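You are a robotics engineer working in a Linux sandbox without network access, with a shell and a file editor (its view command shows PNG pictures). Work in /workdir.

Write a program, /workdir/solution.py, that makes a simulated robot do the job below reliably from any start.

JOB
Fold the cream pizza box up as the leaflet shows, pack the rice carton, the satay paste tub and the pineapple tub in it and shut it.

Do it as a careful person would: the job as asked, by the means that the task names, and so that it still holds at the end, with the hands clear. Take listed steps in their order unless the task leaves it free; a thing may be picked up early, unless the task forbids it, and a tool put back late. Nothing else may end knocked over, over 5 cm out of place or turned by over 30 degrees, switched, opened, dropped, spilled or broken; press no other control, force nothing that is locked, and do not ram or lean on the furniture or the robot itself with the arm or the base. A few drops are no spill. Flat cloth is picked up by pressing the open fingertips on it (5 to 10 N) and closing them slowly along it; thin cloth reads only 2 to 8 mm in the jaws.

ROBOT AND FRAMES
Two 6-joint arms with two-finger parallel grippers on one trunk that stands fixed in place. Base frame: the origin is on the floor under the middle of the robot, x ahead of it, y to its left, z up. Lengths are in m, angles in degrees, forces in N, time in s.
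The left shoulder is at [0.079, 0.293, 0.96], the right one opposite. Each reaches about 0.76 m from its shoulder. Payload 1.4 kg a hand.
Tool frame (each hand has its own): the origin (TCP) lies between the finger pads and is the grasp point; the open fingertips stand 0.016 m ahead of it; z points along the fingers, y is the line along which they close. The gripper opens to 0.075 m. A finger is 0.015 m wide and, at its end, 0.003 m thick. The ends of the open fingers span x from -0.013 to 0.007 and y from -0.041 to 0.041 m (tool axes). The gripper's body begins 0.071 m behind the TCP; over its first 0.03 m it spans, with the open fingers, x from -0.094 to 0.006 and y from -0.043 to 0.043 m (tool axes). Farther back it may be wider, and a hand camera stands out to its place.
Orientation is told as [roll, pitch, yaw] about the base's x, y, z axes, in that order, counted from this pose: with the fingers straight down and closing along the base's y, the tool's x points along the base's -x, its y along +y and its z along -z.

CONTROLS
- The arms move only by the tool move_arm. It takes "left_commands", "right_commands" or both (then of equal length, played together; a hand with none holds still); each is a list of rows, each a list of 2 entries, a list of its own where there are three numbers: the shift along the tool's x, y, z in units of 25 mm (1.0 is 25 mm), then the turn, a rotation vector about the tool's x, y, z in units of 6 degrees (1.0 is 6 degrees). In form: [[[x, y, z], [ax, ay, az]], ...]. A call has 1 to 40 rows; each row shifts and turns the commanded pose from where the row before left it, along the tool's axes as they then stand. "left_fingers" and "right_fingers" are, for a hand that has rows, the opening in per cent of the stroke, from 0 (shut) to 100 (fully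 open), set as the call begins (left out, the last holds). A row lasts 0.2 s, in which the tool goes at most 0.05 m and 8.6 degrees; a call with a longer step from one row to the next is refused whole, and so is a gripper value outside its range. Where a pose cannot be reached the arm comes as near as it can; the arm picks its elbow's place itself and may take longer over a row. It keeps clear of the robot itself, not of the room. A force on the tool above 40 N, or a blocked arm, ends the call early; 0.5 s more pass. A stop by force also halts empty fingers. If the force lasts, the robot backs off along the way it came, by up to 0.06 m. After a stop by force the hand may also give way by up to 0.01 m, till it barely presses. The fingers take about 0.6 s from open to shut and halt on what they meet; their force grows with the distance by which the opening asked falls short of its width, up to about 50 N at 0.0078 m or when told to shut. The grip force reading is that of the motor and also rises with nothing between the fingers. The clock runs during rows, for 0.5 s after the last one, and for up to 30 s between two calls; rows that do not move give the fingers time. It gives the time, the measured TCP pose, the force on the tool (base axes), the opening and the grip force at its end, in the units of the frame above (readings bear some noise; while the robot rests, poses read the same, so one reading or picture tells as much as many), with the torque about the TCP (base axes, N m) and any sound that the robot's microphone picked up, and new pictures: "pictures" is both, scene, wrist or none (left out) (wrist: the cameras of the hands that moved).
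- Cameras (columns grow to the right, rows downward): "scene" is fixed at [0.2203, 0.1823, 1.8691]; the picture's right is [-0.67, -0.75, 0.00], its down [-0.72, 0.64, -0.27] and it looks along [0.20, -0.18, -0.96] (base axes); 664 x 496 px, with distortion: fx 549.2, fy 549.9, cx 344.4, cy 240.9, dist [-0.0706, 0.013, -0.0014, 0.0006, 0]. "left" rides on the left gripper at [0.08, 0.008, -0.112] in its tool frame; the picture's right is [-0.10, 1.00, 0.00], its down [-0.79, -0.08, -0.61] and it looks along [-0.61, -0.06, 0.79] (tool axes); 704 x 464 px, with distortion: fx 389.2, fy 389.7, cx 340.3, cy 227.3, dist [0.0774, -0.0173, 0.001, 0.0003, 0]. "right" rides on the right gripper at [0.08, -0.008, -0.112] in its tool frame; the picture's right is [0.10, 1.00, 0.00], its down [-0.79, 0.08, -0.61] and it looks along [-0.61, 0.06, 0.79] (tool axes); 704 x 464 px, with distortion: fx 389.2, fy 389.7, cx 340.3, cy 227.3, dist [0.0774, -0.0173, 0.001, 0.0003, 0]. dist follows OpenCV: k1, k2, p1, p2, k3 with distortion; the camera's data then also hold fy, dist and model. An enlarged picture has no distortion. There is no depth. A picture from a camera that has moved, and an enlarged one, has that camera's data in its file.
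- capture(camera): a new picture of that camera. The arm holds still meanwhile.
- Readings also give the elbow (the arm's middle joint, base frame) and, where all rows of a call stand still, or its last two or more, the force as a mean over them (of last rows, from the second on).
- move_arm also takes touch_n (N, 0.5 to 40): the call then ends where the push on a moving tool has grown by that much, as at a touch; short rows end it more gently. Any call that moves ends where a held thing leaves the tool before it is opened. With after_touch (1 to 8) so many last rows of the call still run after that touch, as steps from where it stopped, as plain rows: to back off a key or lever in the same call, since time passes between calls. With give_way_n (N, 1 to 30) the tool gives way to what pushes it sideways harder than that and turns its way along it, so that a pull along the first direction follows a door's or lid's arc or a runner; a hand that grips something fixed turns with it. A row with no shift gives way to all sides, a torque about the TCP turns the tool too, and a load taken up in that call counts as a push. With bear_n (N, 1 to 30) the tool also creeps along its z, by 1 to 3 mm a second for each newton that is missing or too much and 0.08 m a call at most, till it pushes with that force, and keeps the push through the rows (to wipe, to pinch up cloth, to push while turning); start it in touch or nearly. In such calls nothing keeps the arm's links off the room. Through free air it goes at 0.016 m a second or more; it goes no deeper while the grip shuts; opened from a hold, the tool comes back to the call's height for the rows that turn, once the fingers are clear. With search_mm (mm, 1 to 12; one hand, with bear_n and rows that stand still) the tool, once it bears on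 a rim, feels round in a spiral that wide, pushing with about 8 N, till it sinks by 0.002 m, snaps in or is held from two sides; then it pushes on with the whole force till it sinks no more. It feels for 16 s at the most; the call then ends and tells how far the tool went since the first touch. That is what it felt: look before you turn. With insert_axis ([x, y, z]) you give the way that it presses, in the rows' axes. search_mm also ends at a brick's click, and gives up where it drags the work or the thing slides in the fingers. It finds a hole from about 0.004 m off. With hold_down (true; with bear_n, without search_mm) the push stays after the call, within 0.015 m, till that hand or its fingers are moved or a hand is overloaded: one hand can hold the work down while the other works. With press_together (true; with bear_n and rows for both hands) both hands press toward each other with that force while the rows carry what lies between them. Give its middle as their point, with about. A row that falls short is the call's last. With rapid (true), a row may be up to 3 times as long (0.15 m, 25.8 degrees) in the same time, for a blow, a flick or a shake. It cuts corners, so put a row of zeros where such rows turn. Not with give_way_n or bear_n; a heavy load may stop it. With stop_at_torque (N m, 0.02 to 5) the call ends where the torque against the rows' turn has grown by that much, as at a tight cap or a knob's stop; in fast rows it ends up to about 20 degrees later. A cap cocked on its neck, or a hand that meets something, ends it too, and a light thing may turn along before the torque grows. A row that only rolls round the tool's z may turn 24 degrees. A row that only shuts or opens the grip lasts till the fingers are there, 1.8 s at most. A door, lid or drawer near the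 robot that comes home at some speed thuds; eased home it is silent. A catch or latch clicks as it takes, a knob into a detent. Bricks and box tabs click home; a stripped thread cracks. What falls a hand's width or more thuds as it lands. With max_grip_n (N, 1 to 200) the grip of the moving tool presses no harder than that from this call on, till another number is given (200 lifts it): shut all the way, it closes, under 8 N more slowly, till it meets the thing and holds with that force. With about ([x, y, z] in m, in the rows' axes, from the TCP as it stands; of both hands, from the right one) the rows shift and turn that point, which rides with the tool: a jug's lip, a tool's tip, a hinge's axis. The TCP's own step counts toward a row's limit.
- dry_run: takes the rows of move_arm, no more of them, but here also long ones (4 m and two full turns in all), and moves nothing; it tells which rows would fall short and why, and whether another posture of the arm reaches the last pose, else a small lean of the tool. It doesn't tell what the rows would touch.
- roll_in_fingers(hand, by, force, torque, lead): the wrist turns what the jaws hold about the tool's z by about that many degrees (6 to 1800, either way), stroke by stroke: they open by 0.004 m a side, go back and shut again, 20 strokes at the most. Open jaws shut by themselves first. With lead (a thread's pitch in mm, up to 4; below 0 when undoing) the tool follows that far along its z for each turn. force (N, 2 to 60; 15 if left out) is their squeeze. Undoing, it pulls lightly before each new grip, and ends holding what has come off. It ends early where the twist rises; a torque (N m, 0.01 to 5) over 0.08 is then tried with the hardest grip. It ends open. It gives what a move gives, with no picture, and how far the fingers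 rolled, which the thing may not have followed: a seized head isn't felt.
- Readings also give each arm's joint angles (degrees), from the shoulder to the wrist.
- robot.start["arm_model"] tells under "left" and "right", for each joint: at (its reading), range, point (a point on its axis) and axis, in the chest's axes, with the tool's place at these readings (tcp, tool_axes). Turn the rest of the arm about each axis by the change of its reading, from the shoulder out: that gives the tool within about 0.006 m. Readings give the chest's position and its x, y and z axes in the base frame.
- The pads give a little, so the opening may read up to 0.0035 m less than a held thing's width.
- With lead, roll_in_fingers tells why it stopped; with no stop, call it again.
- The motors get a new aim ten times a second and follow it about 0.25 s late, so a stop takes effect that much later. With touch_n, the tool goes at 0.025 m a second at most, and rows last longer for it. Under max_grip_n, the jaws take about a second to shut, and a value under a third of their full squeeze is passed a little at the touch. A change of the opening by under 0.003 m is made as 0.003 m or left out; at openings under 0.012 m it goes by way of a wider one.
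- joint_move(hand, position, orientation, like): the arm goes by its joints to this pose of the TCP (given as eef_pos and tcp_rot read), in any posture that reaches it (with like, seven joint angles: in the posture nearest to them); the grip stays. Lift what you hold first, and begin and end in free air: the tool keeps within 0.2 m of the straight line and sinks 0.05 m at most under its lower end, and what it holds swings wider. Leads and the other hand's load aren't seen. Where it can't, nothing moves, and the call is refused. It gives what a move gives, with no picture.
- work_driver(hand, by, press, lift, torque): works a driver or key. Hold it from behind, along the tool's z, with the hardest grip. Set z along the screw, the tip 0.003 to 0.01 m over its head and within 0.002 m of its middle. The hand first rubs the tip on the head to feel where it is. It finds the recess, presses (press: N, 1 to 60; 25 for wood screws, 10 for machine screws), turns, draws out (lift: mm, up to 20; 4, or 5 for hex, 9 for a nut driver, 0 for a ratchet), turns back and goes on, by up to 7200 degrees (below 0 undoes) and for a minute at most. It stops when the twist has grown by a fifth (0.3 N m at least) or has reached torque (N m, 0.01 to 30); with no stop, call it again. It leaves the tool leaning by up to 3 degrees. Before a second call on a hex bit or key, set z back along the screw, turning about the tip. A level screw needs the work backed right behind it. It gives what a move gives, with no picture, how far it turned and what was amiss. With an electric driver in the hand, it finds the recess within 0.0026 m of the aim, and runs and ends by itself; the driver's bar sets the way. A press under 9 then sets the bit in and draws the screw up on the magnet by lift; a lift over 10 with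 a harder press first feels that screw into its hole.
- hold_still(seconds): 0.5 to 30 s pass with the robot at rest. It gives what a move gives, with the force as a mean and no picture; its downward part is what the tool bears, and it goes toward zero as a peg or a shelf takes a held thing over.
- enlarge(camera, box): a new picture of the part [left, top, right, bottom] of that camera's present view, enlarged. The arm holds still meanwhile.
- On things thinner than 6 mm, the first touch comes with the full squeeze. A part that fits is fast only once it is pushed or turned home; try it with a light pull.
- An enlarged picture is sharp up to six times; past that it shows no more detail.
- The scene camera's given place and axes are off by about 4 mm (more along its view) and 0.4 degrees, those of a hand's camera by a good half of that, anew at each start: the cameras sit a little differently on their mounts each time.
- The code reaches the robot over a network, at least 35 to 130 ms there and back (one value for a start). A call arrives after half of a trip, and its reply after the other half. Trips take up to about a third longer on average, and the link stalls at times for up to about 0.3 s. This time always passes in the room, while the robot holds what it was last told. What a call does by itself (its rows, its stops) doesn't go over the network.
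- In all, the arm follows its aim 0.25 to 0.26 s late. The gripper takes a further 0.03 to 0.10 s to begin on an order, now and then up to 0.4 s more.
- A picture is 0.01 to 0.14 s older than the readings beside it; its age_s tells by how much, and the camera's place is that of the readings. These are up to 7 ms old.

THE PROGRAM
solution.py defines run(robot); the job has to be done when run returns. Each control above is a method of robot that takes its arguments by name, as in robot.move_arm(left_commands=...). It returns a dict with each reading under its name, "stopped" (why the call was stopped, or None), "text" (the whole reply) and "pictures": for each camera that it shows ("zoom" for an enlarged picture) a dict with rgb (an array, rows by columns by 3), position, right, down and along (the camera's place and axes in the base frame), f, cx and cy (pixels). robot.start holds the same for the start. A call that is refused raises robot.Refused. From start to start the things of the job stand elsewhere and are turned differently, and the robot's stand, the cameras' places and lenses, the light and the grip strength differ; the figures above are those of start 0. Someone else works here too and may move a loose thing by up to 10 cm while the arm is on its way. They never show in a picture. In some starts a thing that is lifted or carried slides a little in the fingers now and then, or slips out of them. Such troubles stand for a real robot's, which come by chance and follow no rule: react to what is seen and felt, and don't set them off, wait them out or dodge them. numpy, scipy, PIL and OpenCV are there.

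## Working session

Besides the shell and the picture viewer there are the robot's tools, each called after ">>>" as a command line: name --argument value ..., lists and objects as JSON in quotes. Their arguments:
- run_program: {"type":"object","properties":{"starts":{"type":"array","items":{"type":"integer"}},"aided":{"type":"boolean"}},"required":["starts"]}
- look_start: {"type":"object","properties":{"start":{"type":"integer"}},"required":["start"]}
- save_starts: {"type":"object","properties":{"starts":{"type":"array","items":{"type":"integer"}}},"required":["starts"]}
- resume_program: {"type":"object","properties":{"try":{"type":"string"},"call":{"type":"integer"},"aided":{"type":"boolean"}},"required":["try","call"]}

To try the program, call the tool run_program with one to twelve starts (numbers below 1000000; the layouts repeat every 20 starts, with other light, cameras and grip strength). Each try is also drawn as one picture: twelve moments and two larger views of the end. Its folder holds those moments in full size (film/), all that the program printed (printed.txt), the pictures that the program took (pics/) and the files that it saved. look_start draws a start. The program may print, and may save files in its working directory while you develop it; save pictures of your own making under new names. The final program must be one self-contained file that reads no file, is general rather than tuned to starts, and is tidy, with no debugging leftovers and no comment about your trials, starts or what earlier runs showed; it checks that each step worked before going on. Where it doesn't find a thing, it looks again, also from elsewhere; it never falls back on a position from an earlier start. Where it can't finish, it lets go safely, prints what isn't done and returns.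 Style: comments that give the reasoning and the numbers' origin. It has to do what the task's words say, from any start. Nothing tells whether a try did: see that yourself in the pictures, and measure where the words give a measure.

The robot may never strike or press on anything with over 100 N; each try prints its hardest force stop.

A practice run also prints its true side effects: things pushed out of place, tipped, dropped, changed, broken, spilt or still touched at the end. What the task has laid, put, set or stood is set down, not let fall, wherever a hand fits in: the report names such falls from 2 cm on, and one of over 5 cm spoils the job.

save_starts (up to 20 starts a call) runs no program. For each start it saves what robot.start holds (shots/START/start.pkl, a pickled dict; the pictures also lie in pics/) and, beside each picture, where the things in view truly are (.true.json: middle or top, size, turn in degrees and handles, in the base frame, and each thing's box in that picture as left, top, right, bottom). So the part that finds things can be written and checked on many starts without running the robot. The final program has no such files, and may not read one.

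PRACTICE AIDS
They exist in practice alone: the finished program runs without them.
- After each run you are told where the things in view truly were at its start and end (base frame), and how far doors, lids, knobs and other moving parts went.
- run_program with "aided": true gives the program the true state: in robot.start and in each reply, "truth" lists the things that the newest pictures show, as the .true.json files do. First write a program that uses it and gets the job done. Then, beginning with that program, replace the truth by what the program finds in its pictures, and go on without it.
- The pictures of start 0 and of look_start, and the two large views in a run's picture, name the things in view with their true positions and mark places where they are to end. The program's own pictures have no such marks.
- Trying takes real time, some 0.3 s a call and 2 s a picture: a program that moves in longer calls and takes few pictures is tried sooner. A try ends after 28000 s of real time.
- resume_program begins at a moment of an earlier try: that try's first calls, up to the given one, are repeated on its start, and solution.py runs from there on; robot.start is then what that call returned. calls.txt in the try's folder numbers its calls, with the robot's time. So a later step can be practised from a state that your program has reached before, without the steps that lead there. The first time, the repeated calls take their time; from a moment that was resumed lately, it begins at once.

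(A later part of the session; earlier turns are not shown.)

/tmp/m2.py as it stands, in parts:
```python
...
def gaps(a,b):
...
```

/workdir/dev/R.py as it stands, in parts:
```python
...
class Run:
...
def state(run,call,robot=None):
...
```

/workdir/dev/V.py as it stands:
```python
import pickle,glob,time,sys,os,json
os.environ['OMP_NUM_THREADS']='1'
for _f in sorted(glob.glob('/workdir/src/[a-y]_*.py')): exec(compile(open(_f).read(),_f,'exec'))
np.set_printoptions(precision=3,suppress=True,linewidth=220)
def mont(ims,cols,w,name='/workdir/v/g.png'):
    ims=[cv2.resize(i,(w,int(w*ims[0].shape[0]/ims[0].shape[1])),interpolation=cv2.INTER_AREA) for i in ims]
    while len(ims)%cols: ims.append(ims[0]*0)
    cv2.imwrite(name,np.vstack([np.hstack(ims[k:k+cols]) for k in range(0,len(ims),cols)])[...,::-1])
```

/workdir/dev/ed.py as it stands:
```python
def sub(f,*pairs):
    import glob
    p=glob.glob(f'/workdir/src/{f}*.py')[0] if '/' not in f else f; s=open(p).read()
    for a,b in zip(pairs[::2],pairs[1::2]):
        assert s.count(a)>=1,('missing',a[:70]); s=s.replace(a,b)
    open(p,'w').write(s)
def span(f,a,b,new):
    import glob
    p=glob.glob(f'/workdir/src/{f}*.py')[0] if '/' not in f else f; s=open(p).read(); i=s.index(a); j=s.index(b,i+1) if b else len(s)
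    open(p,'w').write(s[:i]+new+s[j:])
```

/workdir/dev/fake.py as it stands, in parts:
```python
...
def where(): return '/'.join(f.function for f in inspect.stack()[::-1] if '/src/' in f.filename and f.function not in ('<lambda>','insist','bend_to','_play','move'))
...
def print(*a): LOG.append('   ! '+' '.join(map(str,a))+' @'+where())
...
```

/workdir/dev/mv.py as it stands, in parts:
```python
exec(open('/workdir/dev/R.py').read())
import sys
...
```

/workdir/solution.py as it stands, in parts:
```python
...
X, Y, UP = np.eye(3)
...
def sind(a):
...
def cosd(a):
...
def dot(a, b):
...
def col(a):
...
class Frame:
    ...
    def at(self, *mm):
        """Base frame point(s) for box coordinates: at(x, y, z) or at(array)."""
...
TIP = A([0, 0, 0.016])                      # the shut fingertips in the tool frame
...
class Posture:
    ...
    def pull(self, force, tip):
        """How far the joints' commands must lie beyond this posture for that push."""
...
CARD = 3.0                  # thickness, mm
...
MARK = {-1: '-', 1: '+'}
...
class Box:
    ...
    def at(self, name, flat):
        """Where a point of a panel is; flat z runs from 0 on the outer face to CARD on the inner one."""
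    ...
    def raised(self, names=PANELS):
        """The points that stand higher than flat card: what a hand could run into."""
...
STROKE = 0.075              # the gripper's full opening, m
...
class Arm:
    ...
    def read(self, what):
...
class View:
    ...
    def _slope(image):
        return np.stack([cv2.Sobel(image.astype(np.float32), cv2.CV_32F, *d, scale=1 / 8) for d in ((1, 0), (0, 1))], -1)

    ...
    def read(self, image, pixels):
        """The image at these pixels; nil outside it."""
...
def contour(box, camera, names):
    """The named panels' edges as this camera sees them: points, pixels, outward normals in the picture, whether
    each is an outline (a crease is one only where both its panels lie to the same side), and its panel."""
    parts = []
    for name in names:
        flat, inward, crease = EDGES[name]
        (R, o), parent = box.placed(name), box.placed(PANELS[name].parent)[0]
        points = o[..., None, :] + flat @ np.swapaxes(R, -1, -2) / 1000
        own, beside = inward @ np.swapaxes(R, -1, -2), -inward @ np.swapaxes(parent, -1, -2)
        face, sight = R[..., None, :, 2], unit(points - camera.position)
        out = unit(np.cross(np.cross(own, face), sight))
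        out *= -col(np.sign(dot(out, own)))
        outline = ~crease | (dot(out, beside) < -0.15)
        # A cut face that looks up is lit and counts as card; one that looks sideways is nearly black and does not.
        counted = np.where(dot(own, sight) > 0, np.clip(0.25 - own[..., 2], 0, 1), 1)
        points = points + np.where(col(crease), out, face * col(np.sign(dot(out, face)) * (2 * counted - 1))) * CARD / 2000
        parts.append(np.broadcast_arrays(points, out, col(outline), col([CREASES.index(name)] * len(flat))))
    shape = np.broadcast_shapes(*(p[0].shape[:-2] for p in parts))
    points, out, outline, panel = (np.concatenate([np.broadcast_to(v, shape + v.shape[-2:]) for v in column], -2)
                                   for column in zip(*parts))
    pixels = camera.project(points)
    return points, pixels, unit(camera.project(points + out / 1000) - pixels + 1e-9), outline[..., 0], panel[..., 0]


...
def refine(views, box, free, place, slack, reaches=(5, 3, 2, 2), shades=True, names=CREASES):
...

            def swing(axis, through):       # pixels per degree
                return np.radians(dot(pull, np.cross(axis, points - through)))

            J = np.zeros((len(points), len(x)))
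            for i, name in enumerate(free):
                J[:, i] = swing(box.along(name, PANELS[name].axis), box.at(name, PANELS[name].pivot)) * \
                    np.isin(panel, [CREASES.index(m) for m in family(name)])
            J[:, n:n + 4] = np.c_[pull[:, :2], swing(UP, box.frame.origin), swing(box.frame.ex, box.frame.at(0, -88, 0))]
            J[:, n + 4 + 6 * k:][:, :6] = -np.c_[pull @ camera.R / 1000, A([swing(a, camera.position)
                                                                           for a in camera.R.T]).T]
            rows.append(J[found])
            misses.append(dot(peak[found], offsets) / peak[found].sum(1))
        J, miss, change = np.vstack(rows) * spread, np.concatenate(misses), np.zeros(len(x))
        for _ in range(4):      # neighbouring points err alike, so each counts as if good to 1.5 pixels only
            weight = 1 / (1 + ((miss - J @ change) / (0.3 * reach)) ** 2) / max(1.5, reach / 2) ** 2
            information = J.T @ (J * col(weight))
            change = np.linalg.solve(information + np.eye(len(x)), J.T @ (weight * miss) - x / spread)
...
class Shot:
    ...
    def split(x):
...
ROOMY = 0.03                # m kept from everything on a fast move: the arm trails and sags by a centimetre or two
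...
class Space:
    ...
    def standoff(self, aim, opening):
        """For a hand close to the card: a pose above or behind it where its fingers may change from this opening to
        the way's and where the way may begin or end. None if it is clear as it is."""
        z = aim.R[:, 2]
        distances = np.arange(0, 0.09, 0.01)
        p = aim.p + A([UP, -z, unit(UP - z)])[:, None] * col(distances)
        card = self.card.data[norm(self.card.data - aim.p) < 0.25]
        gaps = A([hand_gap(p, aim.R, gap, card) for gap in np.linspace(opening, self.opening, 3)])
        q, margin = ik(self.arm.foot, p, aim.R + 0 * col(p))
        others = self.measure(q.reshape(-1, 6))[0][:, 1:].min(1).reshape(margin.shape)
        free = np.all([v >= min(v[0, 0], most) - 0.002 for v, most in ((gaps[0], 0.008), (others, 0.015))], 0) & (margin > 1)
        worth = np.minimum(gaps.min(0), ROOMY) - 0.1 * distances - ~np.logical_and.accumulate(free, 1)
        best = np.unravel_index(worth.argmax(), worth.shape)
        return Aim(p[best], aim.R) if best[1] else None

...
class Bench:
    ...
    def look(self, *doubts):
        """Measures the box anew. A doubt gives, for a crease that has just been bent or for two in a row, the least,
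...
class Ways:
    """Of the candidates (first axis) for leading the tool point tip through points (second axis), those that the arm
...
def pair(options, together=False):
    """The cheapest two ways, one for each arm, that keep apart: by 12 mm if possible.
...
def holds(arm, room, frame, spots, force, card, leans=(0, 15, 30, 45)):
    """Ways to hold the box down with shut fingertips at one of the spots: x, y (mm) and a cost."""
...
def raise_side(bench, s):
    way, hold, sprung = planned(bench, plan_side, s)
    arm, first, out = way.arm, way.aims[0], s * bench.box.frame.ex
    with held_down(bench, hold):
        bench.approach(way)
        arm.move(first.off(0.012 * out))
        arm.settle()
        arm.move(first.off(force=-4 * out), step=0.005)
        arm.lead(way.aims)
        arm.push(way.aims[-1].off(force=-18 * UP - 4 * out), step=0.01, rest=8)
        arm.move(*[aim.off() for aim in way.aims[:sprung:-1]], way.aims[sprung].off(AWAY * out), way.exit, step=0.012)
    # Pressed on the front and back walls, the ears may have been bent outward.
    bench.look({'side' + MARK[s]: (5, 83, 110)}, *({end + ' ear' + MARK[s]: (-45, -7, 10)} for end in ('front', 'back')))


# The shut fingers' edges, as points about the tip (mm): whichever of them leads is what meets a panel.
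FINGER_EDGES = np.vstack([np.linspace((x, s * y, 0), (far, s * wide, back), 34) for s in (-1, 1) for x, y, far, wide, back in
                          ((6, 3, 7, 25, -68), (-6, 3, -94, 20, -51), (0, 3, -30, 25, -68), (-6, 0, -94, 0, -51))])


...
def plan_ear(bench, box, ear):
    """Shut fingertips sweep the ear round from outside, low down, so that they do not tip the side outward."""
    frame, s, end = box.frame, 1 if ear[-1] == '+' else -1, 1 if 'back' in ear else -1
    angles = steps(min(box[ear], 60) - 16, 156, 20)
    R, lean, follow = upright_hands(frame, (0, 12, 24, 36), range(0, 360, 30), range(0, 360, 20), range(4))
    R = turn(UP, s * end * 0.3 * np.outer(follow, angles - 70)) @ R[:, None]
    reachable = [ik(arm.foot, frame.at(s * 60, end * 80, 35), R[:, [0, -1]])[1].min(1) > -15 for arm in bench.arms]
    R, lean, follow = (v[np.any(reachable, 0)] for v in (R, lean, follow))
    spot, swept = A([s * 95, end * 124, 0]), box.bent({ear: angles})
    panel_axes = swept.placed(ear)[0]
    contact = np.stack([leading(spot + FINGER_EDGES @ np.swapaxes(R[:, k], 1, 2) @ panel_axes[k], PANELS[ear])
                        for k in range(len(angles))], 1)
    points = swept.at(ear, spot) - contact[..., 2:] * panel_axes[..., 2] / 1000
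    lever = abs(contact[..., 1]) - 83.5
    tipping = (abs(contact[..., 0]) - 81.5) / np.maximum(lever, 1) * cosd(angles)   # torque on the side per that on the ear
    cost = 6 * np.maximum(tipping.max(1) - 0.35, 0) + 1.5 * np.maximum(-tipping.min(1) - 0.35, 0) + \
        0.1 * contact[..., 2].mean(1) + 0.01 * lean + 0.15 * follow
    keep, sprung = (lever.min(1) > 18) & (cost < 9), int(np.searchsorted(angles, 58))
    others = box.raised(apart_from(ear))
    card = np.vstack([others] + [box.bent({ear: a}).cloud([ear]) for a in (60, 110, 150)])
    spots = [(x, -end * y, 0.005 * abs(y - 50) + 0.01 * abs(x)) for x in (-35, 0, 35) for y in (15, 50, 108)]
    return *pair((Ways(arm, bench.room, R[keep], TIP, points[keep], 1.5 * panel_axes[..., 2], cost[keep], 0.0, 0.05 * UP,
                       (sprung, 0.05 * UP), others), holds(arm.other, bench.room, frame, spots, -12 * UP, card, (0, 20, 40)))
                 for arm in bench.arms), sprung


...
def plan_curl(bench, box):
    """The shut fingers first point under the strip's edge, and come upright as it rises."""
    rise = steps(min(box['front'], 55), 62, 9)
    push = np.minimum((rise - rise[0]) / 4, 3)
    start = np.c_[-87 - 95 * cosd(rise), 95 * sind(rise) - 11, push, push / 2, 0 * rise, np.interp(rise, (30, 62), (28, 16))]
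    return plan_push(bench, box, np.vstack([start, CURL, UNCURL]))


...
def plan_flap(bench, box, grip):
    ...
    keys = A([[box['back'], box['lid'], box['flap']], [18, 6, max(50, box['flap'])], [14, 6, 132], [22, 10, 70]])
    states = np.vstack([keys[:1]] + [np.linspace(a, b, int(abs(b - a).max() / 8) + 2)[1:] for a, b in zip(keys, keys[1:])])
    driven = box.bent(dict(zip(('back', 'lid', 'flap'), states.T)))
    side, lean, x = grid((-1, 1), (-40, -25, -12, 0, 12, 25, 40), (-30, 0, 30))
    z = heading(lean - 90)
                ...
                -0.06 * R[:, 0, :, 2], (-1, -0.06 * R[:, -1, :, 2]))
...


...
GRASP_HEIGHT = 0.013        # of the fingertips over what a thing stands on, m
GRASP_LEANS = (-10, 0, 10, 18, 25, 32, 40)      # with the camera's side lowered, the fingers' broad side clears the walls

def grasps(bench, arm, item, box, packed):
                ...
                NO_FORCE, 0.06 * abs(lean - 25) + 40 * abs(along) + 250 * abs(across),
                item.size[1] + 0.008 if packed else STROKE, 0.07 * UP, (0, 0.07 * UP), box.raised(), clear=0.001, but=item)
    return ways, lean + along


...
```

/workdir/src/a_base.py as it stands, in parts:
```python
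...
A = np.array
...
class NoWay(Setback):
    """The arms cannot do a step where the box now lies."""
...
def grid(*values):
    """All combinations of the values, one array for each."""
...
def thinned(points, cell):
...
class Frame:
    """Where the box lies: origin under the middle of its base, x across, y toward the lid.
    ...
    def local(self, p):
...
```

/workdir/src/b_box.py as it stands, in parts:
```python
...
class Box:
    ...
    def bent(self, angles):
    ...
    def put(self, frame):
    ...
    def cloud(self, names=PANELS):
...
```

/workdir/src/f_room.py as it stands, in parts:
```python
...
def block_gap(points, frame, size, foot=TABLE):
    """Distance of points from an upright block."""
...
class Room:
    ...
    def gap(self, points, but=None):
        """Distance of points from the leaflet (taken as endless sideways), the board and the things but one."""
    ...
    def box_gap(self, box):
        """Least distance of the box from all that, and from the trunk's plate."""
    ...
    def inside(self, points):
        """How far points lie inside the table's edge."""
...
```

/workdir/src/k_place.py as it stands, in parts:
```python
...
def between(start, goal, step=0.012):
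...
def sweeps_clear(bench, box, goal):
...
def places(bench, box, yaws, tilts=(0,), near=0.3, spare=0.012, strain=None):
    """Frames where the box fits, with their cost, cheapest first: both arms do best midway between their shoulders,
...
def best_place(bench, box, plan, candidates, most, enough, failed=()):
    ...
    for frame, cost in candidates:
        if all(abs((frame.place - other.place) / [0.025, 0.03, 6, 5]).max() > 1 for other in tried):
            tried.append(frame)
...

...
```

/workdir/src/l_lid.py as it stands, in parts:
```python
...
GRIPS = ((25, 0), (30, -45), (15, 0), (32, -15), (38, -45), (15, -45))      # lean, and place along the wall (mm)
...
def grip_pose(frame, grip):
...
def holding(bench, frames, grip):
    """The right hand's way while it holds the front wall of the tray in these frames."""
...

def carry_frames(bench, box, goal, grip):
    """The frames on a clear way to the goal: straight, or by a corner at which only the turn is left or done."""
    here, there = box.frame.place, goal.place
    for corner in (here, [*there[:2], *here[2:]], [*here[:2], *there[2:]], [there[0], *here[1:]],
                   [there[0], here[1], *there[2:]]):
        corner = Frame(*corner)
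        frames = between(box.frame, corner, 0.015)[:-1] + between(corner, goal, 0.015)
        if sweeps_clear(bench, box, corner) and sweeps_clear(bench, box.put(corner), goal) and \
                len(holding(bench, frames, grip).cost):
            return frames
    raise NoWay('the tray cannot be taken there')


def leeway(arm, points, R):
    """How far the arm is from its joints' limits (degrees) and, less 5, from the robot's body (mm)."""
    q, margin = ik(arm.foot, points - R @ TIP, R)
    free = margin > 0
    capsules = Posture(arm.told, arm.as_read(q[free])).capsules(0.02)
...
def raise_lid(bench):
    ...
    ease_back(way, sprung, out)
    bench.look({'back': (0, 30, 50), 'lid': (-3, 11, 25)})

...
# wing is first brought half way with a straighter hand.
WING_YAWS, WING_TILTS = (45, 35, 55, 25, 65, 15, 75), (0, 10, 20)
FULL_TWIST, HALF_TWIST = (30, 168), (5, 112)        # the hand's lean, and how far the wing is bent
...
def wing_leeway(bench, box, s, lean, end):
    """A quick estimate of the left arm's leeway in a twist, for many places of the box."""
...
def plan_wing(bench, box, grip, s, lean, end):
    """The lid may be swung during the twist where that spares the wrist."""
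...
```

```bash
cd /workdir; cat > /tmp/e3.py <<'E'
exec(open('/workdir/dev/ed.py').read())
sub('d_','''        return np.stack([cv2.Sobel(image.astype(np.float32), cv2.CV_32F, *d, scale=1 / 8) for d in ((1, 0), (0, 1))], -1)''',
'''        return np.dstack([cv2.Sobel(image.astype(np.float32), cv2.CV_32F, *d, scale=1 / 8) for d in ((1, 0), (0, 1))])''',
'''        points = points + np.where(col(crease), out, face * col(np.sign(dot(out, face)) * (2 * counted - 1))) * CARD / 2000''',
'''        toward = np.where(col(crease), out, face * col(np.sign(dot(out, face)) * (2 * counted - 1)))
        points = points + toward * CARD / 2000''',
'''            J[:, n:n + 4] = np.c_[pull[:, :2], swing(UP, box.frame.origin), swing(box.frame.ex, box.frame.at(0, -88, 0))]''',
'''            J[:, n:n + 4] = np.c_[pull[:, :2], swing(UP, box.frame.origin),
                                  swing(box.frame.ex, box.frame.at(0, -88, 0))]''')
sub('g_','''        free = np.all([v >= min(v[0, 0], most) - 0.002 for v, most in ((gaps[0], 0.008), (others, 0.015))], 0) & (margin > 1)
        worth = np.minimum(gaps.min(0), ROOMY) - 0.1 * distances - ~np.logical_and.accumulate(free, 1)''',
'''        free = np.all([v >= min(v[0, 0], most) - 0.002 for v, most in ((gaps[0], 0.008), (others, 0.015))], 0)
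        worth = np.minimum(gaps.min(0), ROOMY) - 0.1 * distances - ~np.logical_and.accumulate(free & (margin > 1), 1)''')
sub('j_','''    bench.look({'side' + MARK[s]: (5, 83, 110)}, *({end + ' ear' + MARK[s]: (-45, -7, 10)} for end in ('front', 'back')))''',
'''    ears = [{f'{end} ear{MARK[s]}': (-45, -7, 10)} for end in ('front', 'back')]
    bench.look({'side' + MARK[s]: (5, 83, 110)}, *ears)''',
'''FINGER_EDGES = np.vstack([np.linspace((x, s * y, 0), (far, s * wide, back), 34) for s in (-1, 1) for x, y, far, wide, back in
                          ((6, 3, 7, 25, -68), (-6, 3, -94, 20, -51), (0, 3, -30, 25, -68), (-6, 0, -94, 0, -51))])''',
'''FINGER_EDGES = np.vstack([np.linspace((x, s * y, 0), (far, s * wide, back), 34) for s in (-1, 1)
                          for x, y, far, wide, back in ((6, 3, 7, 25, -68), (-6, 3, -94, 20, -51),
                                                        (0, 3, -30, 25, -68), (-6, 0, -94, 0, -51))])''',
'''cosd(angles)   # torque on the side per that on the ear''','''cosd(angles)   # torque on the side, to the ear's''',
'''    return *pair((Ways(arm, bench.room, R[keep], TIP, points[keep], 1.5 * panel_axes[..., 2], cost[keep], 0.0, 0.05 * UP,
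                       (sprung, 0.05 * UP), others), holds(arm.other, bench.room, frame, spots, -12 * UP, card, (0, 20, 40)))
                 for arm in bench.arms), sprung''',
'''    return *pair((Ways(arm, bench.room, R[keep], TIP, points[keep], 1.5 * panel_axes[..., 2], cost[keep], 0.0,
                       0.05 * UP, (sprung, 0.05 * UP), others),
                  holds(arm.other, bench.room, frame, spots, -12 * UP, card, (0, 20, 40)))
                 for arm in bench.arms), sprung''',
'''    push = np.minimum((rise - rise[0]) / 4, 3)
    start = np.c_[-87 - 95 * cosd(rise), 95 * sind(rise) - 11, push, push / 2, 0 * rise, np.interp(rise, (30, 62), (28, 16))]''',
'''    push, tilt = np.minimum((rise - rise[0]) / 4, 3), np.interp(rise, (30, 62), (28, 16))
    start = np.c_[-87 - 95 * cosd(rise), 95 * sind(rise) - 11, push, push / 2, 0 * rise, tilt]''')
sub('l_','''    states = np.vstack([keys[:1]] + [np.linspace(a, b, int(abs(b - a).max() / 8) + 2)[1:] for a, b in zip(keys, keys[1:])])''',
'''    states = np.vstack([keys[:1]] + [np.linspace(a, b, int(abs(b - a).max() / 8) + 2)[1:]
                                     for a, b in zip(keys, keys[1:])])''')
sub('m_','''GRASP_LEANS = (-10, 0, 10, 18, 25, 32, 40)      # with the camera's side lowered, the fingers' broad side clears the walls''',
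'''GRASP_LEANS = (-10, 0, 10, 18, 25, 32, 40)      # with the camera's side low, the fingers' broad side clears the walls''',
'''                item.size[1] + 0.008 if packed else STROKE, 0.07 * UP, (0, 0.07 * UP), box.raised(), clear=0.001, but=item)''',
'''                item.size[1] + 0.008 if packed else STROKE, 0.07 * UP, (0, 0.07 * UP), box.raised(), clear=0.001,
                but=item)''')
E
python3 /tmp/e3.py; awk 'length>120{print FILENAME": "FNR": "length": "$0}' src/*.py; dev/mk plain=1; cat > /tmp/unused.py <<'E'
import ast,re,collections
s=open('/workdir/solution.py').read(); t=ast.parse(s)
names=collections.Counter(re.findall(r'[A-Za-z_]\w*',s))
for n in ast.walk(t):
    if isinstance(n,(ast.FunctionDef,ast.ClassDef)) and names[n.name]<2: print('unused def',n.name)
    if isinstance(n,ast.FunctionDef):
        st={x.id for x in ast.walk(n) if isinstance(x,ast.Name) and isinstance(x.ctx,ast.Store)}|{a.arg for a in n.args.args}
        ld={x.id for x in ast.walk(n) if isinstance(x,ast.Name) and isinstance(x.ctx,ast.Load)}
        u=st-ld-{'_','self','cls'}
        if u: print(n.name,'unused',u)
for n in t.body:
    if isinstance(n,ast.Assign):
        for x in ast.walk(n):
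            if isinstance(x,ast.Name) and isinstance(x.ctx,ast.Store) and names[x.id]<2: print('unused const',x.id)
    if isinstance(n,(ast.Import,ast.ImportFrom)):
        for a in n.names:
            if names[(a.asname or a.name).split('.')[0]]<2: print('unused import',a.name)
E
python3 /tmp/unused.py; (timeout 500 python3 dev/fake.py 6 > /tmp/f1.txt 2>&1 &  timeout 500 python3 dev/fake.py 2 14 > /tmp/f2.txt 2>&1; wait); tail -4 /tmp/f1.txt /tmp/f2.txt
```

```text
2928 lines
tail: option used in invalid context -- 4
```

```bash
cd /workdir; cat /tmp/f1.txt /tmp/f2.txt | tail -12; cp -r src bak/src_103; dev/mk
```

```text
== 6 FAIL fold_lid GiveUp folding the wing+ sim 851 cpu 61 calls 443 pics 86
get_bearings t=44 cpu=1;slide [330, 243, 28, 0];slide [350, 243, -4, 0];lay_out t=126 cpu=3;slide [330, 243, -11, 0];slide [370, 243, 3, 0];slide [350, 155, 3, 0];fold_tray t=705 cpu=33;carry [370, 143, 18, 0];carry [380, 168, 35, 10];wing+ -> 57 cost 2.1 grip (25, 0);! folding the wing+: there is no place for the tray where the arms can do it @fold_lid;carry [380, 168, 25, 0];! folding the wing+: there is no place for the tray where the arms can do it @fold_lid;! folding the wing+: there is no place for the tray where the arms can do it @fold_lid
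== 2 ok sim 961 cpu 44 calls 517 pics 93
get_bearings t=53 cpu=1;slide [380, 68, 3, 0];lay_out t=123 cpu=2;fold_tray t=639 cpu=20;carry [390, 30, 55, 10];wing+ -> 88 cost 1.1 grip (25, 0);carry [390, 55, 35, 10];wing- -> 88 cost 1.2 grip (25, 0);carry [390, 55, 9, 0];fold_lid t=841 cpu=16;fill t=904 cpu=4;close t=961 cpu=2
== 14 ok sim 950 cpu 45 calls 518 pics 96
get_bearings t=44 cpu=1;slide [380, 42, -4, 0];lay_out t=96 cpu=2;fold_tray t=620 cpu=20;carry [380, 42, 9, 0];carry [390, 30, 55, 10];wing+ -> 88 cost 1.1 grip (25, 0);carry [390, 55, 35, 10];wing- -> 88 cost 1.2 grip (25, 0);carry [390, 55, 9, 0];fold_lid t=828 cpu=16;fill t=893 cpu=4;close t=950 cpu=2
3074 lines
```

```bash
cd /workdir; cat > /tmp/w6d.py <<'E'
exec(open('/workdir/dev/R.py').read())
import time
r=Run('102_start6'); b=state(r,941)
for s,ang in ((1,{'wing+':57,'wing-':0,'back':35,'lid':1,'flap':0}),(-1,{'wing+':88,'wing-':57,'back':35,'lid':1,'flap':0}),(1,{'wing+':0,'wing-':0,'back':35,'lid':1,'flap':0}),(1,{'wing+':57,'wing-':0,'back':43,'lid':2,'flap':0}),(-1,{'wing+':88,'wing-':57,'back':43,'lid':2,'flap':0})):
  box=b.box.bent(ang).put(Frame(.38,.168,25,0)); print(s,ang,round(b.room.box_gap(box)*1000))
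  twist=FULL_TWIST
  for grip in GRIPS:
    t0=time.time()
    def strain(frames):
        m=np.minimum(leeway(b.right,*grip_pose(frames,grip)),wing_leeway(b,box.put(frames),s,*twist))
        return np.where(m>6,0.6*np.maximum(22-m,0),np.inf)
    c=list(places(b,box,WING_YAWS,WING_TILTS,0.1,strain=strain)); out=[]; tried=[]
    for f,cost in c:
        if all(abs((f.place-o.place)/[0.025,0.03,6,5]).max()>1 for o in tried):
            tried.append(f)
            try: w=plan_wing(b,box.put(f),grip,s,*twist); t='%.1f'%w[0].cost
            except NoWay as e: continue
            else:
                try: carry_frames(b,box,f,grip)
                except NoWay: t+=' nocarry'
            out.append(' '.join(str(round(v)) for v in f.place*[1000,1000,1,1])+': '+t)
            if len(out)>=8: break
    print('  ',grip,len(c),len(tried),out)
E
python3 /tmp/w6d.py
```

```text
1 {'wing+': 57, 'wing-': 0, 'back': 35, 'lid': 1, 'flap': 0} 11
   (25, 0) 0 0 []
   (30, -45) 1 1 []
   (15, 0) 0 0 []
   (32, -15) 1 1 []
   (38, -45) 1 1 []
   (15, -45) 0 0 []
-1 {'wing+': 88, 'wing-': 57, 'back': 35, 'lid': 1, 'flap': 0} 16
   (25, 0) 0 0 []
   (30, -45) 6 2 ['380 130 75 10: 2.8 nocarry', '380 168 75 10: 3.9 nocarry']
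   (15, 0) 0 0 []
   (32, -15) 4 2 ['380 130 75 10: 3.4 nocarry']
   (38, -45) 10 4 ['380 130 75 10: 3.0 nocarry', '380 168 75 10: 2.8 nocarry', '380 205 75 10: 3.5 nocarry', '380 243 75 10: 8.2 nocarry']
   (15, -45) 0 0 []
1 {'wing+': 0, 'wing-': 0, 'back': 35, 'lid': 1, 'flap': 0} 11
   (25, 0) 0 0 []
   (30, -45) 1 1 []
   (15, 0) 0 0 []
   (32, -15) 1 1 []
   (38, -45) 1 1 []
   (15, -45) 0 0 []
1 {'wing+': 57, 'wing-': 0, 'back': 43, 'lid': 2, 'flap': 0} 16
   (25, 0) 2 1 ['370 143 65 10: 8.2 nocarry']
   (30, -45) 24 5 ['380 130 75 10: 2.5 nocarry', '370 143 65 10: 3.0 nocarry', '380 168 75 10: 4.5 nocarry', '370 180 65 10: 6.8 nocarry']
   (15, 0) 0 0 []
   (32, -15) 18 4 ['380 130 75 10: 3.1 nocarry', '370 143 65 10: 3.2 nocarry', '370 168 75 10: 5.5 nocarry', '370 180 65 10: 7.0 nocarry']
   (38, -45) 30 6 ['380 130 75 10: 2.6 nocarry', '370 143 65 10: 3.2 nocarry', '380 168 75 10: 3.4 nocarry', '370 180 65 10: 4.0 nocarry', '380 205 75 10: 3.8 nocarry', '380 243 75 10: 7.8 nocarry']
   (15, -45) 2 1 ['370 143 65 10: 5.2 nocarry']
-1 {'wing+': 88, 'wing-': 57, 'back': 43, 'lid': 2, 'flap': 0} 16
   (25, 0) 33 8 ['370 155 55 10: 7.3', '360 155 35 10: 3.7', '370 180 45 10: 5.7', '370 143 65 10: 12.2 nocarry', '350 143 25 10: 5.5', '370 193 35 10: 6.1', '370 218 45 10: 9.8']
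   (30, -45) 56 8 ['370 155 55 10: 4.2', '360 155 35 10: 3.7', '370 180 45 10: 5.7', '370 143 65 10: 3.4', '370 193 55 10: 6.3', '370 180 65 10: 6.7', '350 143 25 10: 5.5', '370 193 35 10: 6.1']
   (15, 0) 14 3 ['360 155 35 10: 3.5', '350 143 25 10: 5.2']
   (32, -15) 50 10 ['370 155 55 10: 4.3', '360 155 35 10: 3.9', '370 180 45 10: 5.8', '370 143 65 10: 3.5', '370 193 55 10: 9.5', '370 180 65 10: 6.8', '370 193 35 10: 6.3', '370 218 45 10: 7.6']
   (38, -45) 63 10 ['370 155 55 10: 4.4', '360 155 35 10: 3.9', '370 180 45 10: 6.0', '370 143 65 10: 3.5', '370 193 55 10: 6.6', '370 180 65 10: 3.9', '370 193 35 10: 6.5', '370 218 45 10: 7.9']
   (15, -45) 33 8 ['370 155 55 10: 7.2', '360 155 35 10: 3.4', '370 180 45 10: 8.3', '370 143 65 10: 6.1 nocarry', '350 143 25 10: 5.1', '370 193 35 10: 5.8', '370 218 45 10: 9.6']
```

```bash
cd /workdir; cat > /tmp/e4.py <<'E'
exec(open('/workdir/dev/ed.py').read())
span('l_','def carry_frames','def leeway','''def carry_frames(bench, box, goal, grip):
    """The frames on a clear way to the goal: straight, or by a corner at which only the turn is left or done, or
    tipped so that the lid passes over the trunk's plate, which leaves more room to turn in."""
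    here, there = box.frame.place, goal.place
    level = [here, [*there[:2], *here[2:]], [*here[:2], *there[2:]], [there[0], *here[1:]],
             [there[0], here[1], *there[2:]]]
    tipped = [[[x - nearer, y, yaw, 20] for x, y, yaw, _ in (here, there)] for nearer in (0, 0.015, 0.03)]
    for corners in [[corner] for corner in level] + tipped:
        stops = [box.frame, *(Frame(*corner) for corner in corners), goal]
        legs = list(zip(stops, stops[1:]))
        frames = [frame for leg in legs for frame in between(*leg, 0.015)[:-1]] + [goal]
        if all(sweeps_clear(bench, box.put(a), b) for a, b in legs) and len(holding(bench, frames, grip).cost):
            return frames
    raise NoWay('the tray cannot be taken there')


''')
E
python3 /tmp/e4.py; cat dev/V.py | head -5; python3 /tmp/w6d.py | grep -v ' 0 0 '; for r in runs/101_* runs/102_*; do echo -n "$r: "; grep -A40 'raise_lid mem' $r/log.txt | grep -E '  true \[' | grep -oE ' B[0-9]+( L-?[0-9]+)?' | uniq | head -6 | tr '\n' ' '; echo; done
```

```text
import pickle,glob,time,sys,os,json
os.environ['OMP_NUM_THREADS']='1'
for _f in sorted(glob.glob('/workdir/src/[a-y]_*.py')): exec(compile(open(_f).read(),_f,'exec'))
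np.set_printoptions(precision=3,suppress=True,linewidth=220)
def mont(ims,cols,w,name='/workdir/v/g.png'):
1 {'wing+': 57, 'wing-': 0, 'back': 35, 'lid': 1, 'flap': 0} 11
   (30, -45) 1 1 []
   (32, -15) 1 1 []
   (38, -45) 1 1 []
-1 {'wing+': 88, 'wing-': 57, 'back': 35, 'lid': 1, 'flap': 0} 16
   (30, -45) 6 2 ['380 130 75 10: 2.8 nocarry', '380 168 75 10: 3.9']
   (32, -15) 4 2 ['380 130 75 10: 3.4 nocarry']
   (38, -45) 10 4 ['380 130 75 10: 3.0 nocarry', '380 168 75 10: 2.8', '380 205 75 10: 3.5', '380 243 75 10: 8.2']
1 {'wing+': 0, 'wing-': 0, 'back': 35, 'lid': 1, 'flap': 0} 11
   (30, -45) 1 1 []
   (32, -15) 1 1 []
   (38, -45) 1 1 []
1 {'wing+': 57, 'wing-': 0, 'back': 43, 'lid': 2, 'flap': 0} 16
   (25, 0) 2 1 ['370 143 65 10: 8.2 nocarry']
   (30, -45) 24 5 ['380 130 75 10: 2.5 nocarry', '370 143 65 10: 3.0 nocarry', '380 168 75 10: 4.5', '370 180 65 10: 6.8']
   (32, -15) 18 4 ['380 130 75 10: 3.1 nocarry', '370 143 65 10: 3.2 nocarry', '370 168 75 10: 5.5', '370 180 65 10: 7.0']
   (38, -45) 30 6 ['380 130 75 10: 2.6 nocarry', '370 143 65 10: 3.2 nocarry', '380 168 75 10: 3.4', '370 180 65 10: 4.0', '380 205 75 10: 3.8', '380 243 75 10: 7.8']
   (15, -45) 2 1 ['370 143 65 10: 5.2 nocarry']
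-1 {'wing+': 88, 'wing-': 57, 'back': 43, 'lid': 2, 'flap': 0} 16
   (25, 0) 33 8 ['370 155 55 10: 7.3', '360 155 35 10: 3.7', '370 180 45 10: 5.7', '370 143 65 10: 12.2 nocarry', '350 143 25 10: 5.5', '370 193 35 10: 6.1', '370 218 45 10: 9.8']
   (30, -45) 56 8 ['370 155 55 10: 4.2', '360 155 35 10: 3.7', '370 180 45 10: 5.7', '370 143 65 10: 3.4', '370 193 55 10: 6.3', '370 180 65 10: 6.7', '350 143 25 10: 5.5', '370 193 35 10: 6.1']
   (15, 0) 14 3 ['360 155 35 10: 3.5', '350 143 25 10: 5.2']
   (32, -15) 50 10 ['370 155 55 10: 4.3', '360 155 35 10: 3.9', '370 180 45 10: 5.8', '370 143 65 10: 3.5', '370 193 55 10: 9.5', '370 180 65 10: 6.8', '370 193 35 10: 6.3', '370 218 45 10: 7.6']
   (38, -45) 63 10 ['370 155 55 10: 4.4', '360 155 35 10: 3.9', '370 180 45 10: 6.0', '370 143 65 10: 3.5', '370 193 55 10: 6.6', '370 180 65 10: 3.9', '370 193 35 10: 6.5', '370 218 45 10: 7.9']
   (15, -45) 33 8 ['370 155 55 10: 7.2', '360 155 35 10: 3.4', '370 180 45 10: 8.3', '370 143 65 10: 6.1 nocarry', '350 143 25 10: 5.1', '370 193 35 10: 5.8', '370 218 45 10: 9.6']
runs/101_start11:  B20  B34  B33  B29 
runs/101_start13:  B21  B20  B34  B32  B28 
runs/101_start15:  B20  B34  B35  B34  B29 
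runs/101_start16:  B20  B35  B34  B35  B34  B30 
runs/101_start17:  B20  B35  B30 
runs/101_start18:  B20  B35  B30  B28  B29 
runs/101_start19:  B20  B35  B34  B35  B34  B30 
runs/101_start9:  B21  B20  B91  B35  B33  B19 
runs/102_start0:  B20  B34  B30 
runs/102_start10:  B20  B34  B32  B30 
runs/102_start3: 
runs/102_start4:  B20  B34  B34 L-2  B34  B30 
runs/102_start6:  B20  B35  B32  B44 L2  B44  B37 
runs/102_start7:  B20  B35  B29  B28  B29  B28 
runs/102_start8:  B20  B33  B32  B29 
runs/102_start9:  B20  B35  B38  B35  B29  B18 
```

```bash
cd /workdir; cat > /tmp/w6e.py <<'E'
exec(open('/workdir/dev/R.py').read())
import time,collections
r=Run('102_start6'); b=state(r,941)
s=int(sys.argv[1])
for ang in ({'wing+':0 if s>0 else 88,'wing-':0,'back':33 if s>0 else 29,'lid':0,'flap':0},{'wing+':57 if s>0 else 88,'wing-':0 if s>0 else 57,'back':31 if s>0 else 28,'lid':0,'flap':0},{'wing+':0 if s>0 else 88,'wing-':0,'back':33 if s>0 else 29,'lid':13,'flap':0}):
  box=b.box.bent(ang).put(Frame(.38,.168,25,0)); print(s,ang)
  spots=A(grid(np.arange(.30,.43,.01),np.arange(.05,.36,.025),np.arange(5,100,5),np.arange(0,36,5)))
  spots=spots[:,b.room.inside(Frame(*spots).origin)>0.1]
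  samples=box.frame.local(thinned(box.cloud(),0.02)); P=Frame(*col(spots)).at(samples)
  g=np.minimum(b.room.gap(P),block_gap(P,Frame(0,0,0),A([0.33,0.9,0.07]),0.8)).min(1); spots=spots[:,g>0.009]; del P
  left=wing_leeway(b,box.put(Frame(*spots)),s,*FULL_TWIST)
  print('  fit',len(spots.T),'left ok',(left>6).sum(), sorted(collections.Counter((int(y),int(t)) for y,t in spots[2:,left>6].T).items()))
  spots=spots[:,left>6]; left=left[left>6]
  for grip in (GRIPS[0],GRIPS[1],GRIPS[4]):
    right=leeway(b.right,*grip_pose(Frame(*spots),grip)); m=np.minimum(left,right); out=[]; idx=np.argsort(-m)[:min(40,(m>6).sum())]
    for i in idx:
        f=Frame(*spots[:,i])
        try: w=plan_wing(b,box.put(f),grip,s,*FULL_TWIST)
        except NoWay: continue
        out.append((round(float(w[0].cost),1),' '.join(str(round(v)) for v in f.place*[1000,1000,1,1])))
    print('  ',grip,(m>6).sum(),len(out),sorted(out)[:6])
E
python3 /tmp/w6e.py 1 > /tmp/o1.txt & python3 /tmp/w6e.py -1 > /tmp/o2.txt; wait; cut -c1-520 /tmp/o1.txt /tmp/o2.txt
```

```text
1 {'wing+': 0, 'wing-': 0, 'back': 33, 'lid': 0, 'flap': 0}
  fit 7609 left ok 19 [((65, 15), 1), ((70, 15), 1), ((70, 20), 1), ((75, 20), 2), ((75, 25), 1), ((80, 20), 2), ((80, 25), 3), ((80, 30), 1), ((85, 20), 2), ((85, 25), 1), ((90, 10), 1), ((90, 20), 1), ((90, 25), 1), ((95, 10), 1)]
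   (25, 0) 1 0 []
   (30, -45) 6 1 [(4.5, '380 125 65 15')]
   (38, -45) 10 2 [(4.7, '380 125 65 15'), (5.2, '380 125 70 20')]
1 {'wing+': 57, 'wing-': 0, 'back': 31, 'lid': 0, 'flap': 0}
  fit 7479 left ok 231 [((60, 15), 3), ((65, 15), 7), ((65, 20), 1), ((70, 15), 9), ((70, 20), 3), ((75, 15), 14), ((75, 20), 7), ((80, 10), 3), ((80, 15), 20), ((80, 20), 12), ((80, 25), 2), ((85, 10), 3), ((85, 15), 25), ((85, 20), 18), ((85, 25), 3), ((90, 10), 7), ((90, 15), 33), ((90, 20), 16), ((90, 25), 3), ((95, 10), 8), ((95, 15), 25), ((95, 20), 9)]
   (25, 0) 3 1 [(6.2, '370 150 60 15')]
   (30, -45) 56 20 [(2.1, '380 125 65 15'), (2.7, '380 150 65 15'), (2.9, '380 150 70 15'), (3.0, '380 125 70 15'), (3.1, '380 150 60 15'), (3.2, '370 150 65 15')]
   (38, -45) 97 17 [(2.1, '390 100 75 15'), (2.3, '380 125 65 15'), (2.6, '390 125 75 15'), (2.8, '380 150 65 15'), (3.0, '380 150 70 15'), (3.2, '380 125 70 15')]
1 {'wing+': 0, 'wing-': 0, 'back': 33, 'lid': 13, 'flap': 0}
  fit 8339 left ok 111 [((65, 10), 2), ((65, 15), 1), ((70, 10), 5), ((70, 15), 2), ((75, 10), 9), ((75, 15), 6), ((75, 20), 2), ((80, 5), 4), ((80, 10), 7), ((80, 15), 7), ((80, 20), 4), ((80, 25), 2), ((85, 5), 3), ((85, 10), 5), ((85, 15), 10), ((85, 20), 7), ((90, 5), 7), ((90, 10), 4), ((90, 15), 7), ((90, 20), 4), ((95, 5), 6), ((95, 10), 4), ((95, 15), 2), ((95, 20), 1)]
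   (25, 0) 4 1 [(9.3, '370 150 65 10')]
   (30, -45) 35 20 [(1.8, '390 125 75 10'), (2.1, '380 125 70 10'), (2.9, '380 150 70 10'), (3.4, '380 150 65 10'), (3.6, '370 150 65 10'), (3.6, '380 125 70 15')]
   (38, -45) 58 21 [(1.9, '390 125 75 10'), (2.3, '380 125 70 10'), (2.9, '390 100 75 15'), (2.9, '390 150 75 10'), (3.1, '380 150 70 10'), (3.1, '390 125 75 15')]
-1 {'wing+': 88, 'wing-': 0, 'back': 29, 'lid': 0, 'flap': 0}
  fit 7342 left ok 0 []
   (25, 0) 0 0 []
   (30, -45) 0 0 []
   (38, -45) 0 0 []
-1 {'wing+': 88, 'wing-': 57, 'back': 28, 'lid': 0, 'flap': 0}
  fit 8121 left ok 120 [((50, 20), 1), ((55, 15), 1), ((55, 20), 1), ((60, 15), 3), ((60, 20), 2), ((65, 15), 7), ((65, 20), 3), ((70, 15), 10), ((75, 15), 13), ((80, 15), 16), ((85, 10), 9), ((85, 15), 13), ((90, 10), 7), ((90, 15), 16), ((90, 20), 2), ((95, 10), 4), ((95, 15), 12)]
   (25, 0) 7 1 [(6.0, '370 150 60 15')]
   (30, -45) 38 27 [(2.1, '380 125 65 15'), (2.6, '380 125 70 15'), (2.7, '380 150 70 15'), (3.1, '370 150 70 15'), (3.2, '370 150 65 15'), (3.2, '380 150 65 15')]
   (38, -45) 53 29 [(2.3, '380 125 65 15'), (2.8, '380 125 70 15'), (2.8, '380 150 70 15'), (3.0, '390 150 75 15'), (3.2, '370 150 70 15'), (3.2, '390 125 75 15')]
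-1 {'wing+': 88, 'wing-': 0, 'back': 29, 'lid': 13, 'flap': 0}
  fit 8071 left ok 5 [((90, 10), 1), ((95, 5), 2), ((95, 10), 2)]
   (25, 0) 0 0 []
   (30, -45) 0 0 []
   (38, -45) 0 0 []
```

```bash
cd /workdir; python3 - <<'E'
exec(open('/workdir/dev/ed.py').read())
sub('l_','(45, 35, 55, 25, 65, 15, 75), (0, 10, 20)','(45, 35, 55, 25, 65, 15, 75), (0, 10, 15, 20)')
sub('k_','[0.025, 0.03, 6, 5]','[0.025, 0.03, 6, 4]')
E
grep -n "back" dev/fake.py | cut -c1-260
```

```text
3:import inspect,traceback
104:        if not isinstance(e,(Setback,GiveUp)) or VERB: LOG.append(traceback.format_exc()[-350:])
```

```bash
cd /workdir; sed -n 40,115p dev/fake.py | cut -c1-260
```

```text
Bench.take=take
def calibrate(self,count,rough):
    rim=np.vstack([self.box.at(name, flat[~crease]) for name, (flat, _, crease) in EDGES.items()])
    for arm in self.arms:
        self.rest(arm.other); self.tour(arm,rim,count)
Bench.calibrate=calibrate
def find_blank(self): self.box=Box(Frame(*BLANK[self.n]))
Bench.find_blank=find_blank
def set_room(room,n):
    e,a,b=LAY[n]; a,b=A(a),A(b); d=a-b; T=truth0(n)
    room.edge=Frame(e,0,0); room.leaflet=Frame(*(a+b)/2,np.degrees(np.arctan2(-d[0],d[1]))); room.board=Frame(*BOARD[n])
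    for it,y in zip(room.items,(1,-1,0)):
        t=T.get(it.name)
        if t: it.frame=Frame(*t['centre'][:2],t['yaw'])
        else: it.frame=None
    known=[(it,y) for it,y in zip(room.items,(1,-1,0)) if it.frame and y]
    sg=np.sign(room.board.local(known[0][0].frame.origin)[1])*known[0][1] if known else 1
    for it,y in zip(room.items,(1,-1,0)):
        if not it.frame: it.frame=Frame(*room.board.at(0,86*y*sg,0)[:2],BOARD[n][2])
def find_room(self,views): set_room(self.room,self.n)
Bench.find_room=find_room
Bench.spot=lambda self,item,*a: True
agreement=lambda *a: 1
def track(self,views,box,doubts):
    for s in '+-':
        if any('wing'+s in d for d in doubts):
            fr=[f for f in inspect.stack() if f.function=='fold_wing'][0].frame.f_locals; box=box.bent({'wing'+s:88 if abs(fr['way'].aims[-1].R[:,2]@box.placed('lid')[0][:,0])>.3 else 57}); LOG.append(f'   wing{s} -> {box["wing"+s]} cost {fr["way"].cost:.1f} g
    return box
Bench.track=track
Bench.confirm=lambda self,*a,**k: None
_grip=Arm.grip
def grip(self,opening,*a,**k):
    g=_grip(self,opening,*a,**k); f=inspect.stack()[1]
    if opening==0:
        g={'take_tray':.01,'pinch_card':.002,'pack':.05,'seat_inner_wall':.009}.get(f.function,g); self.rig.robot.r[self.name+'_finger_gap']=g
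        if f.function=='seat_inner_wall': self.rig.clicks+=2
    return g
Arm.grip=grip
Arm.settle=lambda self,*a,**k: self.move(self.aim)
def lead(self,aims,*a,**k):
    for aim in aims: self.move(aim,step=.02); self.rig.robot.t+=.8
    return 0
if not os.environ.get('LEAD'): Arm.lead=lead
_read=Arm.read
Arm.read=lambda self,what: np.zeros(3) if what=='ft_force' else _read(self,what)
VERB=int(os.environ.get('VERB',0))
def timed(name):
    f=globals()[name]
    def g(bench,*a,**k):
        t=time.process_time(); t0=bench.rig.robot.t
        try: return f(bench,*a,**k)
        finally:
            if VERB or name in ('slide','carry','fetch'): LOG.append(f'{name} {(bench.box.frame.place*[1000,1000,1,1]).round().astype(int).tolist()}')
    globals()[name]=g
for nm in 'slide tip_blank raise_side fold_ear rock_tray curl_front lock_front take_tray raise_lid fold_wing fold_flap carry fetch pack shut'.split(): timed(nm)
_print=print
def print(*a): LOG.append('   ! '+' '.join(map(str,a))+' @'+where())
def trial(n,first=0):
    global LOG,B; LOG=[]; r=Fake(n); B=b=Bench(r); b.n=n; t=time.process_time(); res='ok'
    try:
        for st in STAGES:
            t1=time.process_time(); st(b); LOG.append(f'  {st.__name__} t={r.t:.0f} cpu={time.process_time()-t1:.0f}')
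    except Exception as e:
        res=f'FAIL {st.__name__} {type(e).__name__} {e}'
        if not isinstance(e,(Setback,GiveUp)) or VERB: LOG.append(traceback.format_exc()[-350:])
    _print(f'== {n} {res} sim {r.t:.0f} cpu {time.process_time()-t:.0f} calls {r.calls} pics {r.pics}'); _print(';'.join(x.strip() for x in LOG+['   # '+x for x in r.notes[:8]]),flush=True)
if __name__=='__main__' and len(sys.argv)>1:
    for n in sys.argv[1:]: trial(int(n))
```

```bash
cd /workdir; grep -A3 'raise_lid mem' runs/102_start{0,4,7,8,9,10}/log.txt | cut -c1-60 | head -0; for r in runs/101_* runs/102_*; do echo -n "$r: "; sed -n '/raise_lid mem/,/pack /p' $r/log.txt | grep -E '  true \[' | cut -d'|' -f1 | grep -oE ' B[0-9]+( L-?[0-9]+)?' | uniq | tr '\n' ' '; echo; done | head -8
python3 - <<'E'
exec(open('/workdir/dev/ed.py').read())
sub('l_',"{'back': (0, 30, 50), 'lid': (-3, 11, 25)}","{'back': (0, 34, 50), 'lid': (-4, 1, 25)}")
sub('/workdir/dev/fake.py',"box=box.bent({'wing'+s:88 if","box=box.bent({'back':30,'wing'+s:88 if")
E
(timeout 560 python3 dev/fake.py 6 0 1 3 4 5 7 8 9 > /tmp/f1.txt 2>&1 &  timeout 560 python3 dev/fake.py 10 11 12 13 15 16 17 18 19 > /tmp/f2.txt 2>&1; wait); cat /tmp/f1.txt /tmp/f2.txt | sed -E 's/.*fold_tray t=[0-9]+ cpu=[0-9]+;//; s/fold_lid t=.*close t=[0-9]+ cpu=[0-9]+//; s/carry //g; s/, / /g' | cut -c1-420
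```

```text
runs/101_start11:  B20  B34  B33  B29 
runs/101_start13:  B21  B20  B34  B32  B28 
runs/101_start15:  B20  B34  B35  B34  B29 
runs/101_start16:  B20  B35  B34  B35  B34  B30 
runs/101_start17:  B20  B35  B30 
runs/101_start18:  B20  B35  B30  B28  B29 
runs/101_start19:  B20  B35  B34  B35  B34  B30 
runs/101_start9:  B21  B20  B91  B35  B33  B19  B30 
== 6 ok sim 1128 cpu 84 calls 612 pics 123
[370 143 18 0];[370 180 45 15];wing+ -> 57 cost 1.8 grip (25 0);[380 155 55 15];wing+ -> 88 cost 5.8 grip (25 0);[390 218 15 0];[380 168 65 20];wing- -> 57 cost 2.7 grip (30 -45);wing- -> 88 cost 4.6 grip (30 -45);[370 143 18 0];
== 0 ok sim 1047 cpu 45 calls 543 pics 102
[410 68 9 0];[410 42 55 10];wing+ -> 88 cost 1.1 grip (25 0);[410 55 35 20];wing- -> 88 cost 2.0 grip (25 0);[410 80 0 0];[410 68 9 0];
== 1 ok sim 998 cpu 44 calls 528 pics 99
[400 105 9 0];[400 55 55 10];wing+ -> 88 cost 1.1 grip (25 0);[430 68 35 20];wing- -> 88 cost 2.3 grip (25 0);[400 105 9 0];
== 3 ok sim 992 cpu 44 calls 517 pics 96
[390 80 9 0];[400 92 55 10];wing+ -> 88 cost 1.8 grip (25 0);[420 105 45 20];wing- -> 88 cost 3.1 grip (25 0);[390 80 9 0];;# fold_tray/raise_side/push arms -0.012;# fold_tray/raise_side arms -0.012
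== 4 ok sim 1026 cpu 50 calls 540 pics 99
[380 55 9 0];[380 42 65 15];wing+ -> 88 cost 1.0 grip (25 0);[400 42 35 15];wing- -> 88 cost 1.1 grip (25 0);[390 55 0 0];[390 55 18 0];;# fold_tray/back_off arms -0.001;# fold_tray/back_off arms -0.001;# fold_tray/back_off/grip/push arms -0.001;# fold_tray/back_off arms -0.049;# fold_tray/raise_side/held_down/approach/make_room/rest/go arms -0.049
== 5 ok sim 976 cpu 45 calls 519 pics 96
[410 42 9 0];[410 42 55 10];wing+ -> 88 cost 1.1 grip (25 0);[400 55 35 20];wing- -> 88 cost 2.0 grip (25 0);[410 55 9 0];
== 7 ok sim 1019 cpu 58 calls 544 pics 105
[370 105 9 0];[410 143 65 15];wing+ -> 88 cost 5.7 grip (32 -15);[440 105 45 15];wing- -> 88 cost 1.5 grip (32 -15);[390 155 0 0];[370 105 9 0];;# fold_tray/raise_side/push arms -0.008;# fold_tray/raise_side arms -0.008
== 8 ok sim 1045 cpu 57 calls 556 pics 105
[390 105 9 0];[420 143 65 10];wing+ -> 88 cost 2.1 grip (30 -45);[440 130 45 20];wing- -> 88 cost 2.4 grip (30 -45);[390 105 9 0];;# fold_tray/raise_side/push arms -0.017;# fold_tray/raise_side arms -0.017
== 9 ok sim 1012 cpu 48 calls 534 pics 99
[380 68 9 0];[370 118 65 15];wing+ -> 88 cost 6.1 grip (25 0);[380 68 35 20];wing- -> 88 cost 2.4 grip (25 0);[380 80 18 0];[380 68 9 0];
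== 10 ok sim 1025 cpu 49 calls 532 pics 99
[380 55 9 0];[400 42 55 10];wing+ -> 88 cost 1.1 grip (25 0);[400 42 35 15];wing- -> 88 cost 1.1 grip (25 0);[390 55 0 0];[390 55 9 0];
== 11 ok sim 998 cpu 47 calls 526 pics 99
[390 55 9 0];[400 42 55 10];wing+ -> 88 cost 1.1 grip (25 0);[400 42 35 15];wing- -> 88 cost 1.1 grip (25 0);[390 55 0 0];[390 55 9 0];
== 12 ok sim 1024 cpu 45 calls 538 pics 102
[380 55 9 0];[400 42 55 10];wing+ -> 88 cost 1.1 grip (25 0);[400 42 35 15];wing- -> 88 cost 1.1 grip (25 0);[390 55 0 0];[390 55 9 0];
== 13 ok sim 1009 cpu 44 calls 541 pics 99
[410 42 55 10];wing+ -> 88 cost 1.1 grip (25 0);[410 55 35 20];wing- -> 88 cost 2.0 grip (25 0);[410 55 9 0];
== 15 ok sim 995 cpu 46 calls 534 pics 99
[430 55 0 0];[420 42 55 10];wing+ -> 88 cost 1.2 grip (25 0);[420 42 35 20];wing- -> 88 cost 1.9 grip (25 0);[430 42 9 0];
== 16 ok sim 1010 cpu 53 calls 547 pics 102
[380 143 9 0];[420 55 55 10];wing+ -> 88 cost 1.2 grip (25 0);[410 55 35 20];wing- -> 88 cost 2.0 grip (25 0);[420 80 18 0];
== 17 ok sim 971 cpu 47 calls 527 pics 99
[390 55 9 0];[400 42 55 10];wing+ -> 88 cost 1.1 grip (25 0);[400 42 35 15];wing- -> 88 cost 1.1 grip (25 0);[390 55 0 0];[390 55 9 0];
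== 18 ok sim 1029 cpu 46 calls 554 pics 105
[390 55 9 0];[390 18 55 15];wing+ -> 88 cost 1.0 grip (25 0);[390 55 35 20];wing- -> 88 cost 2.6 grip (25 0);[390 55 0 0];[390 55 9 0];
== 19 ok sim 1007 cpu 50 calls 534 pics 99
[390 55 9 0];[400 42 55 10];wing+ -> 88 cost 1.1 grip (25 0);[400 42 35 15];wing- -> 88 cost 1.1 grip (25 0);[390 55 0 0];[390 55 9 0];
```

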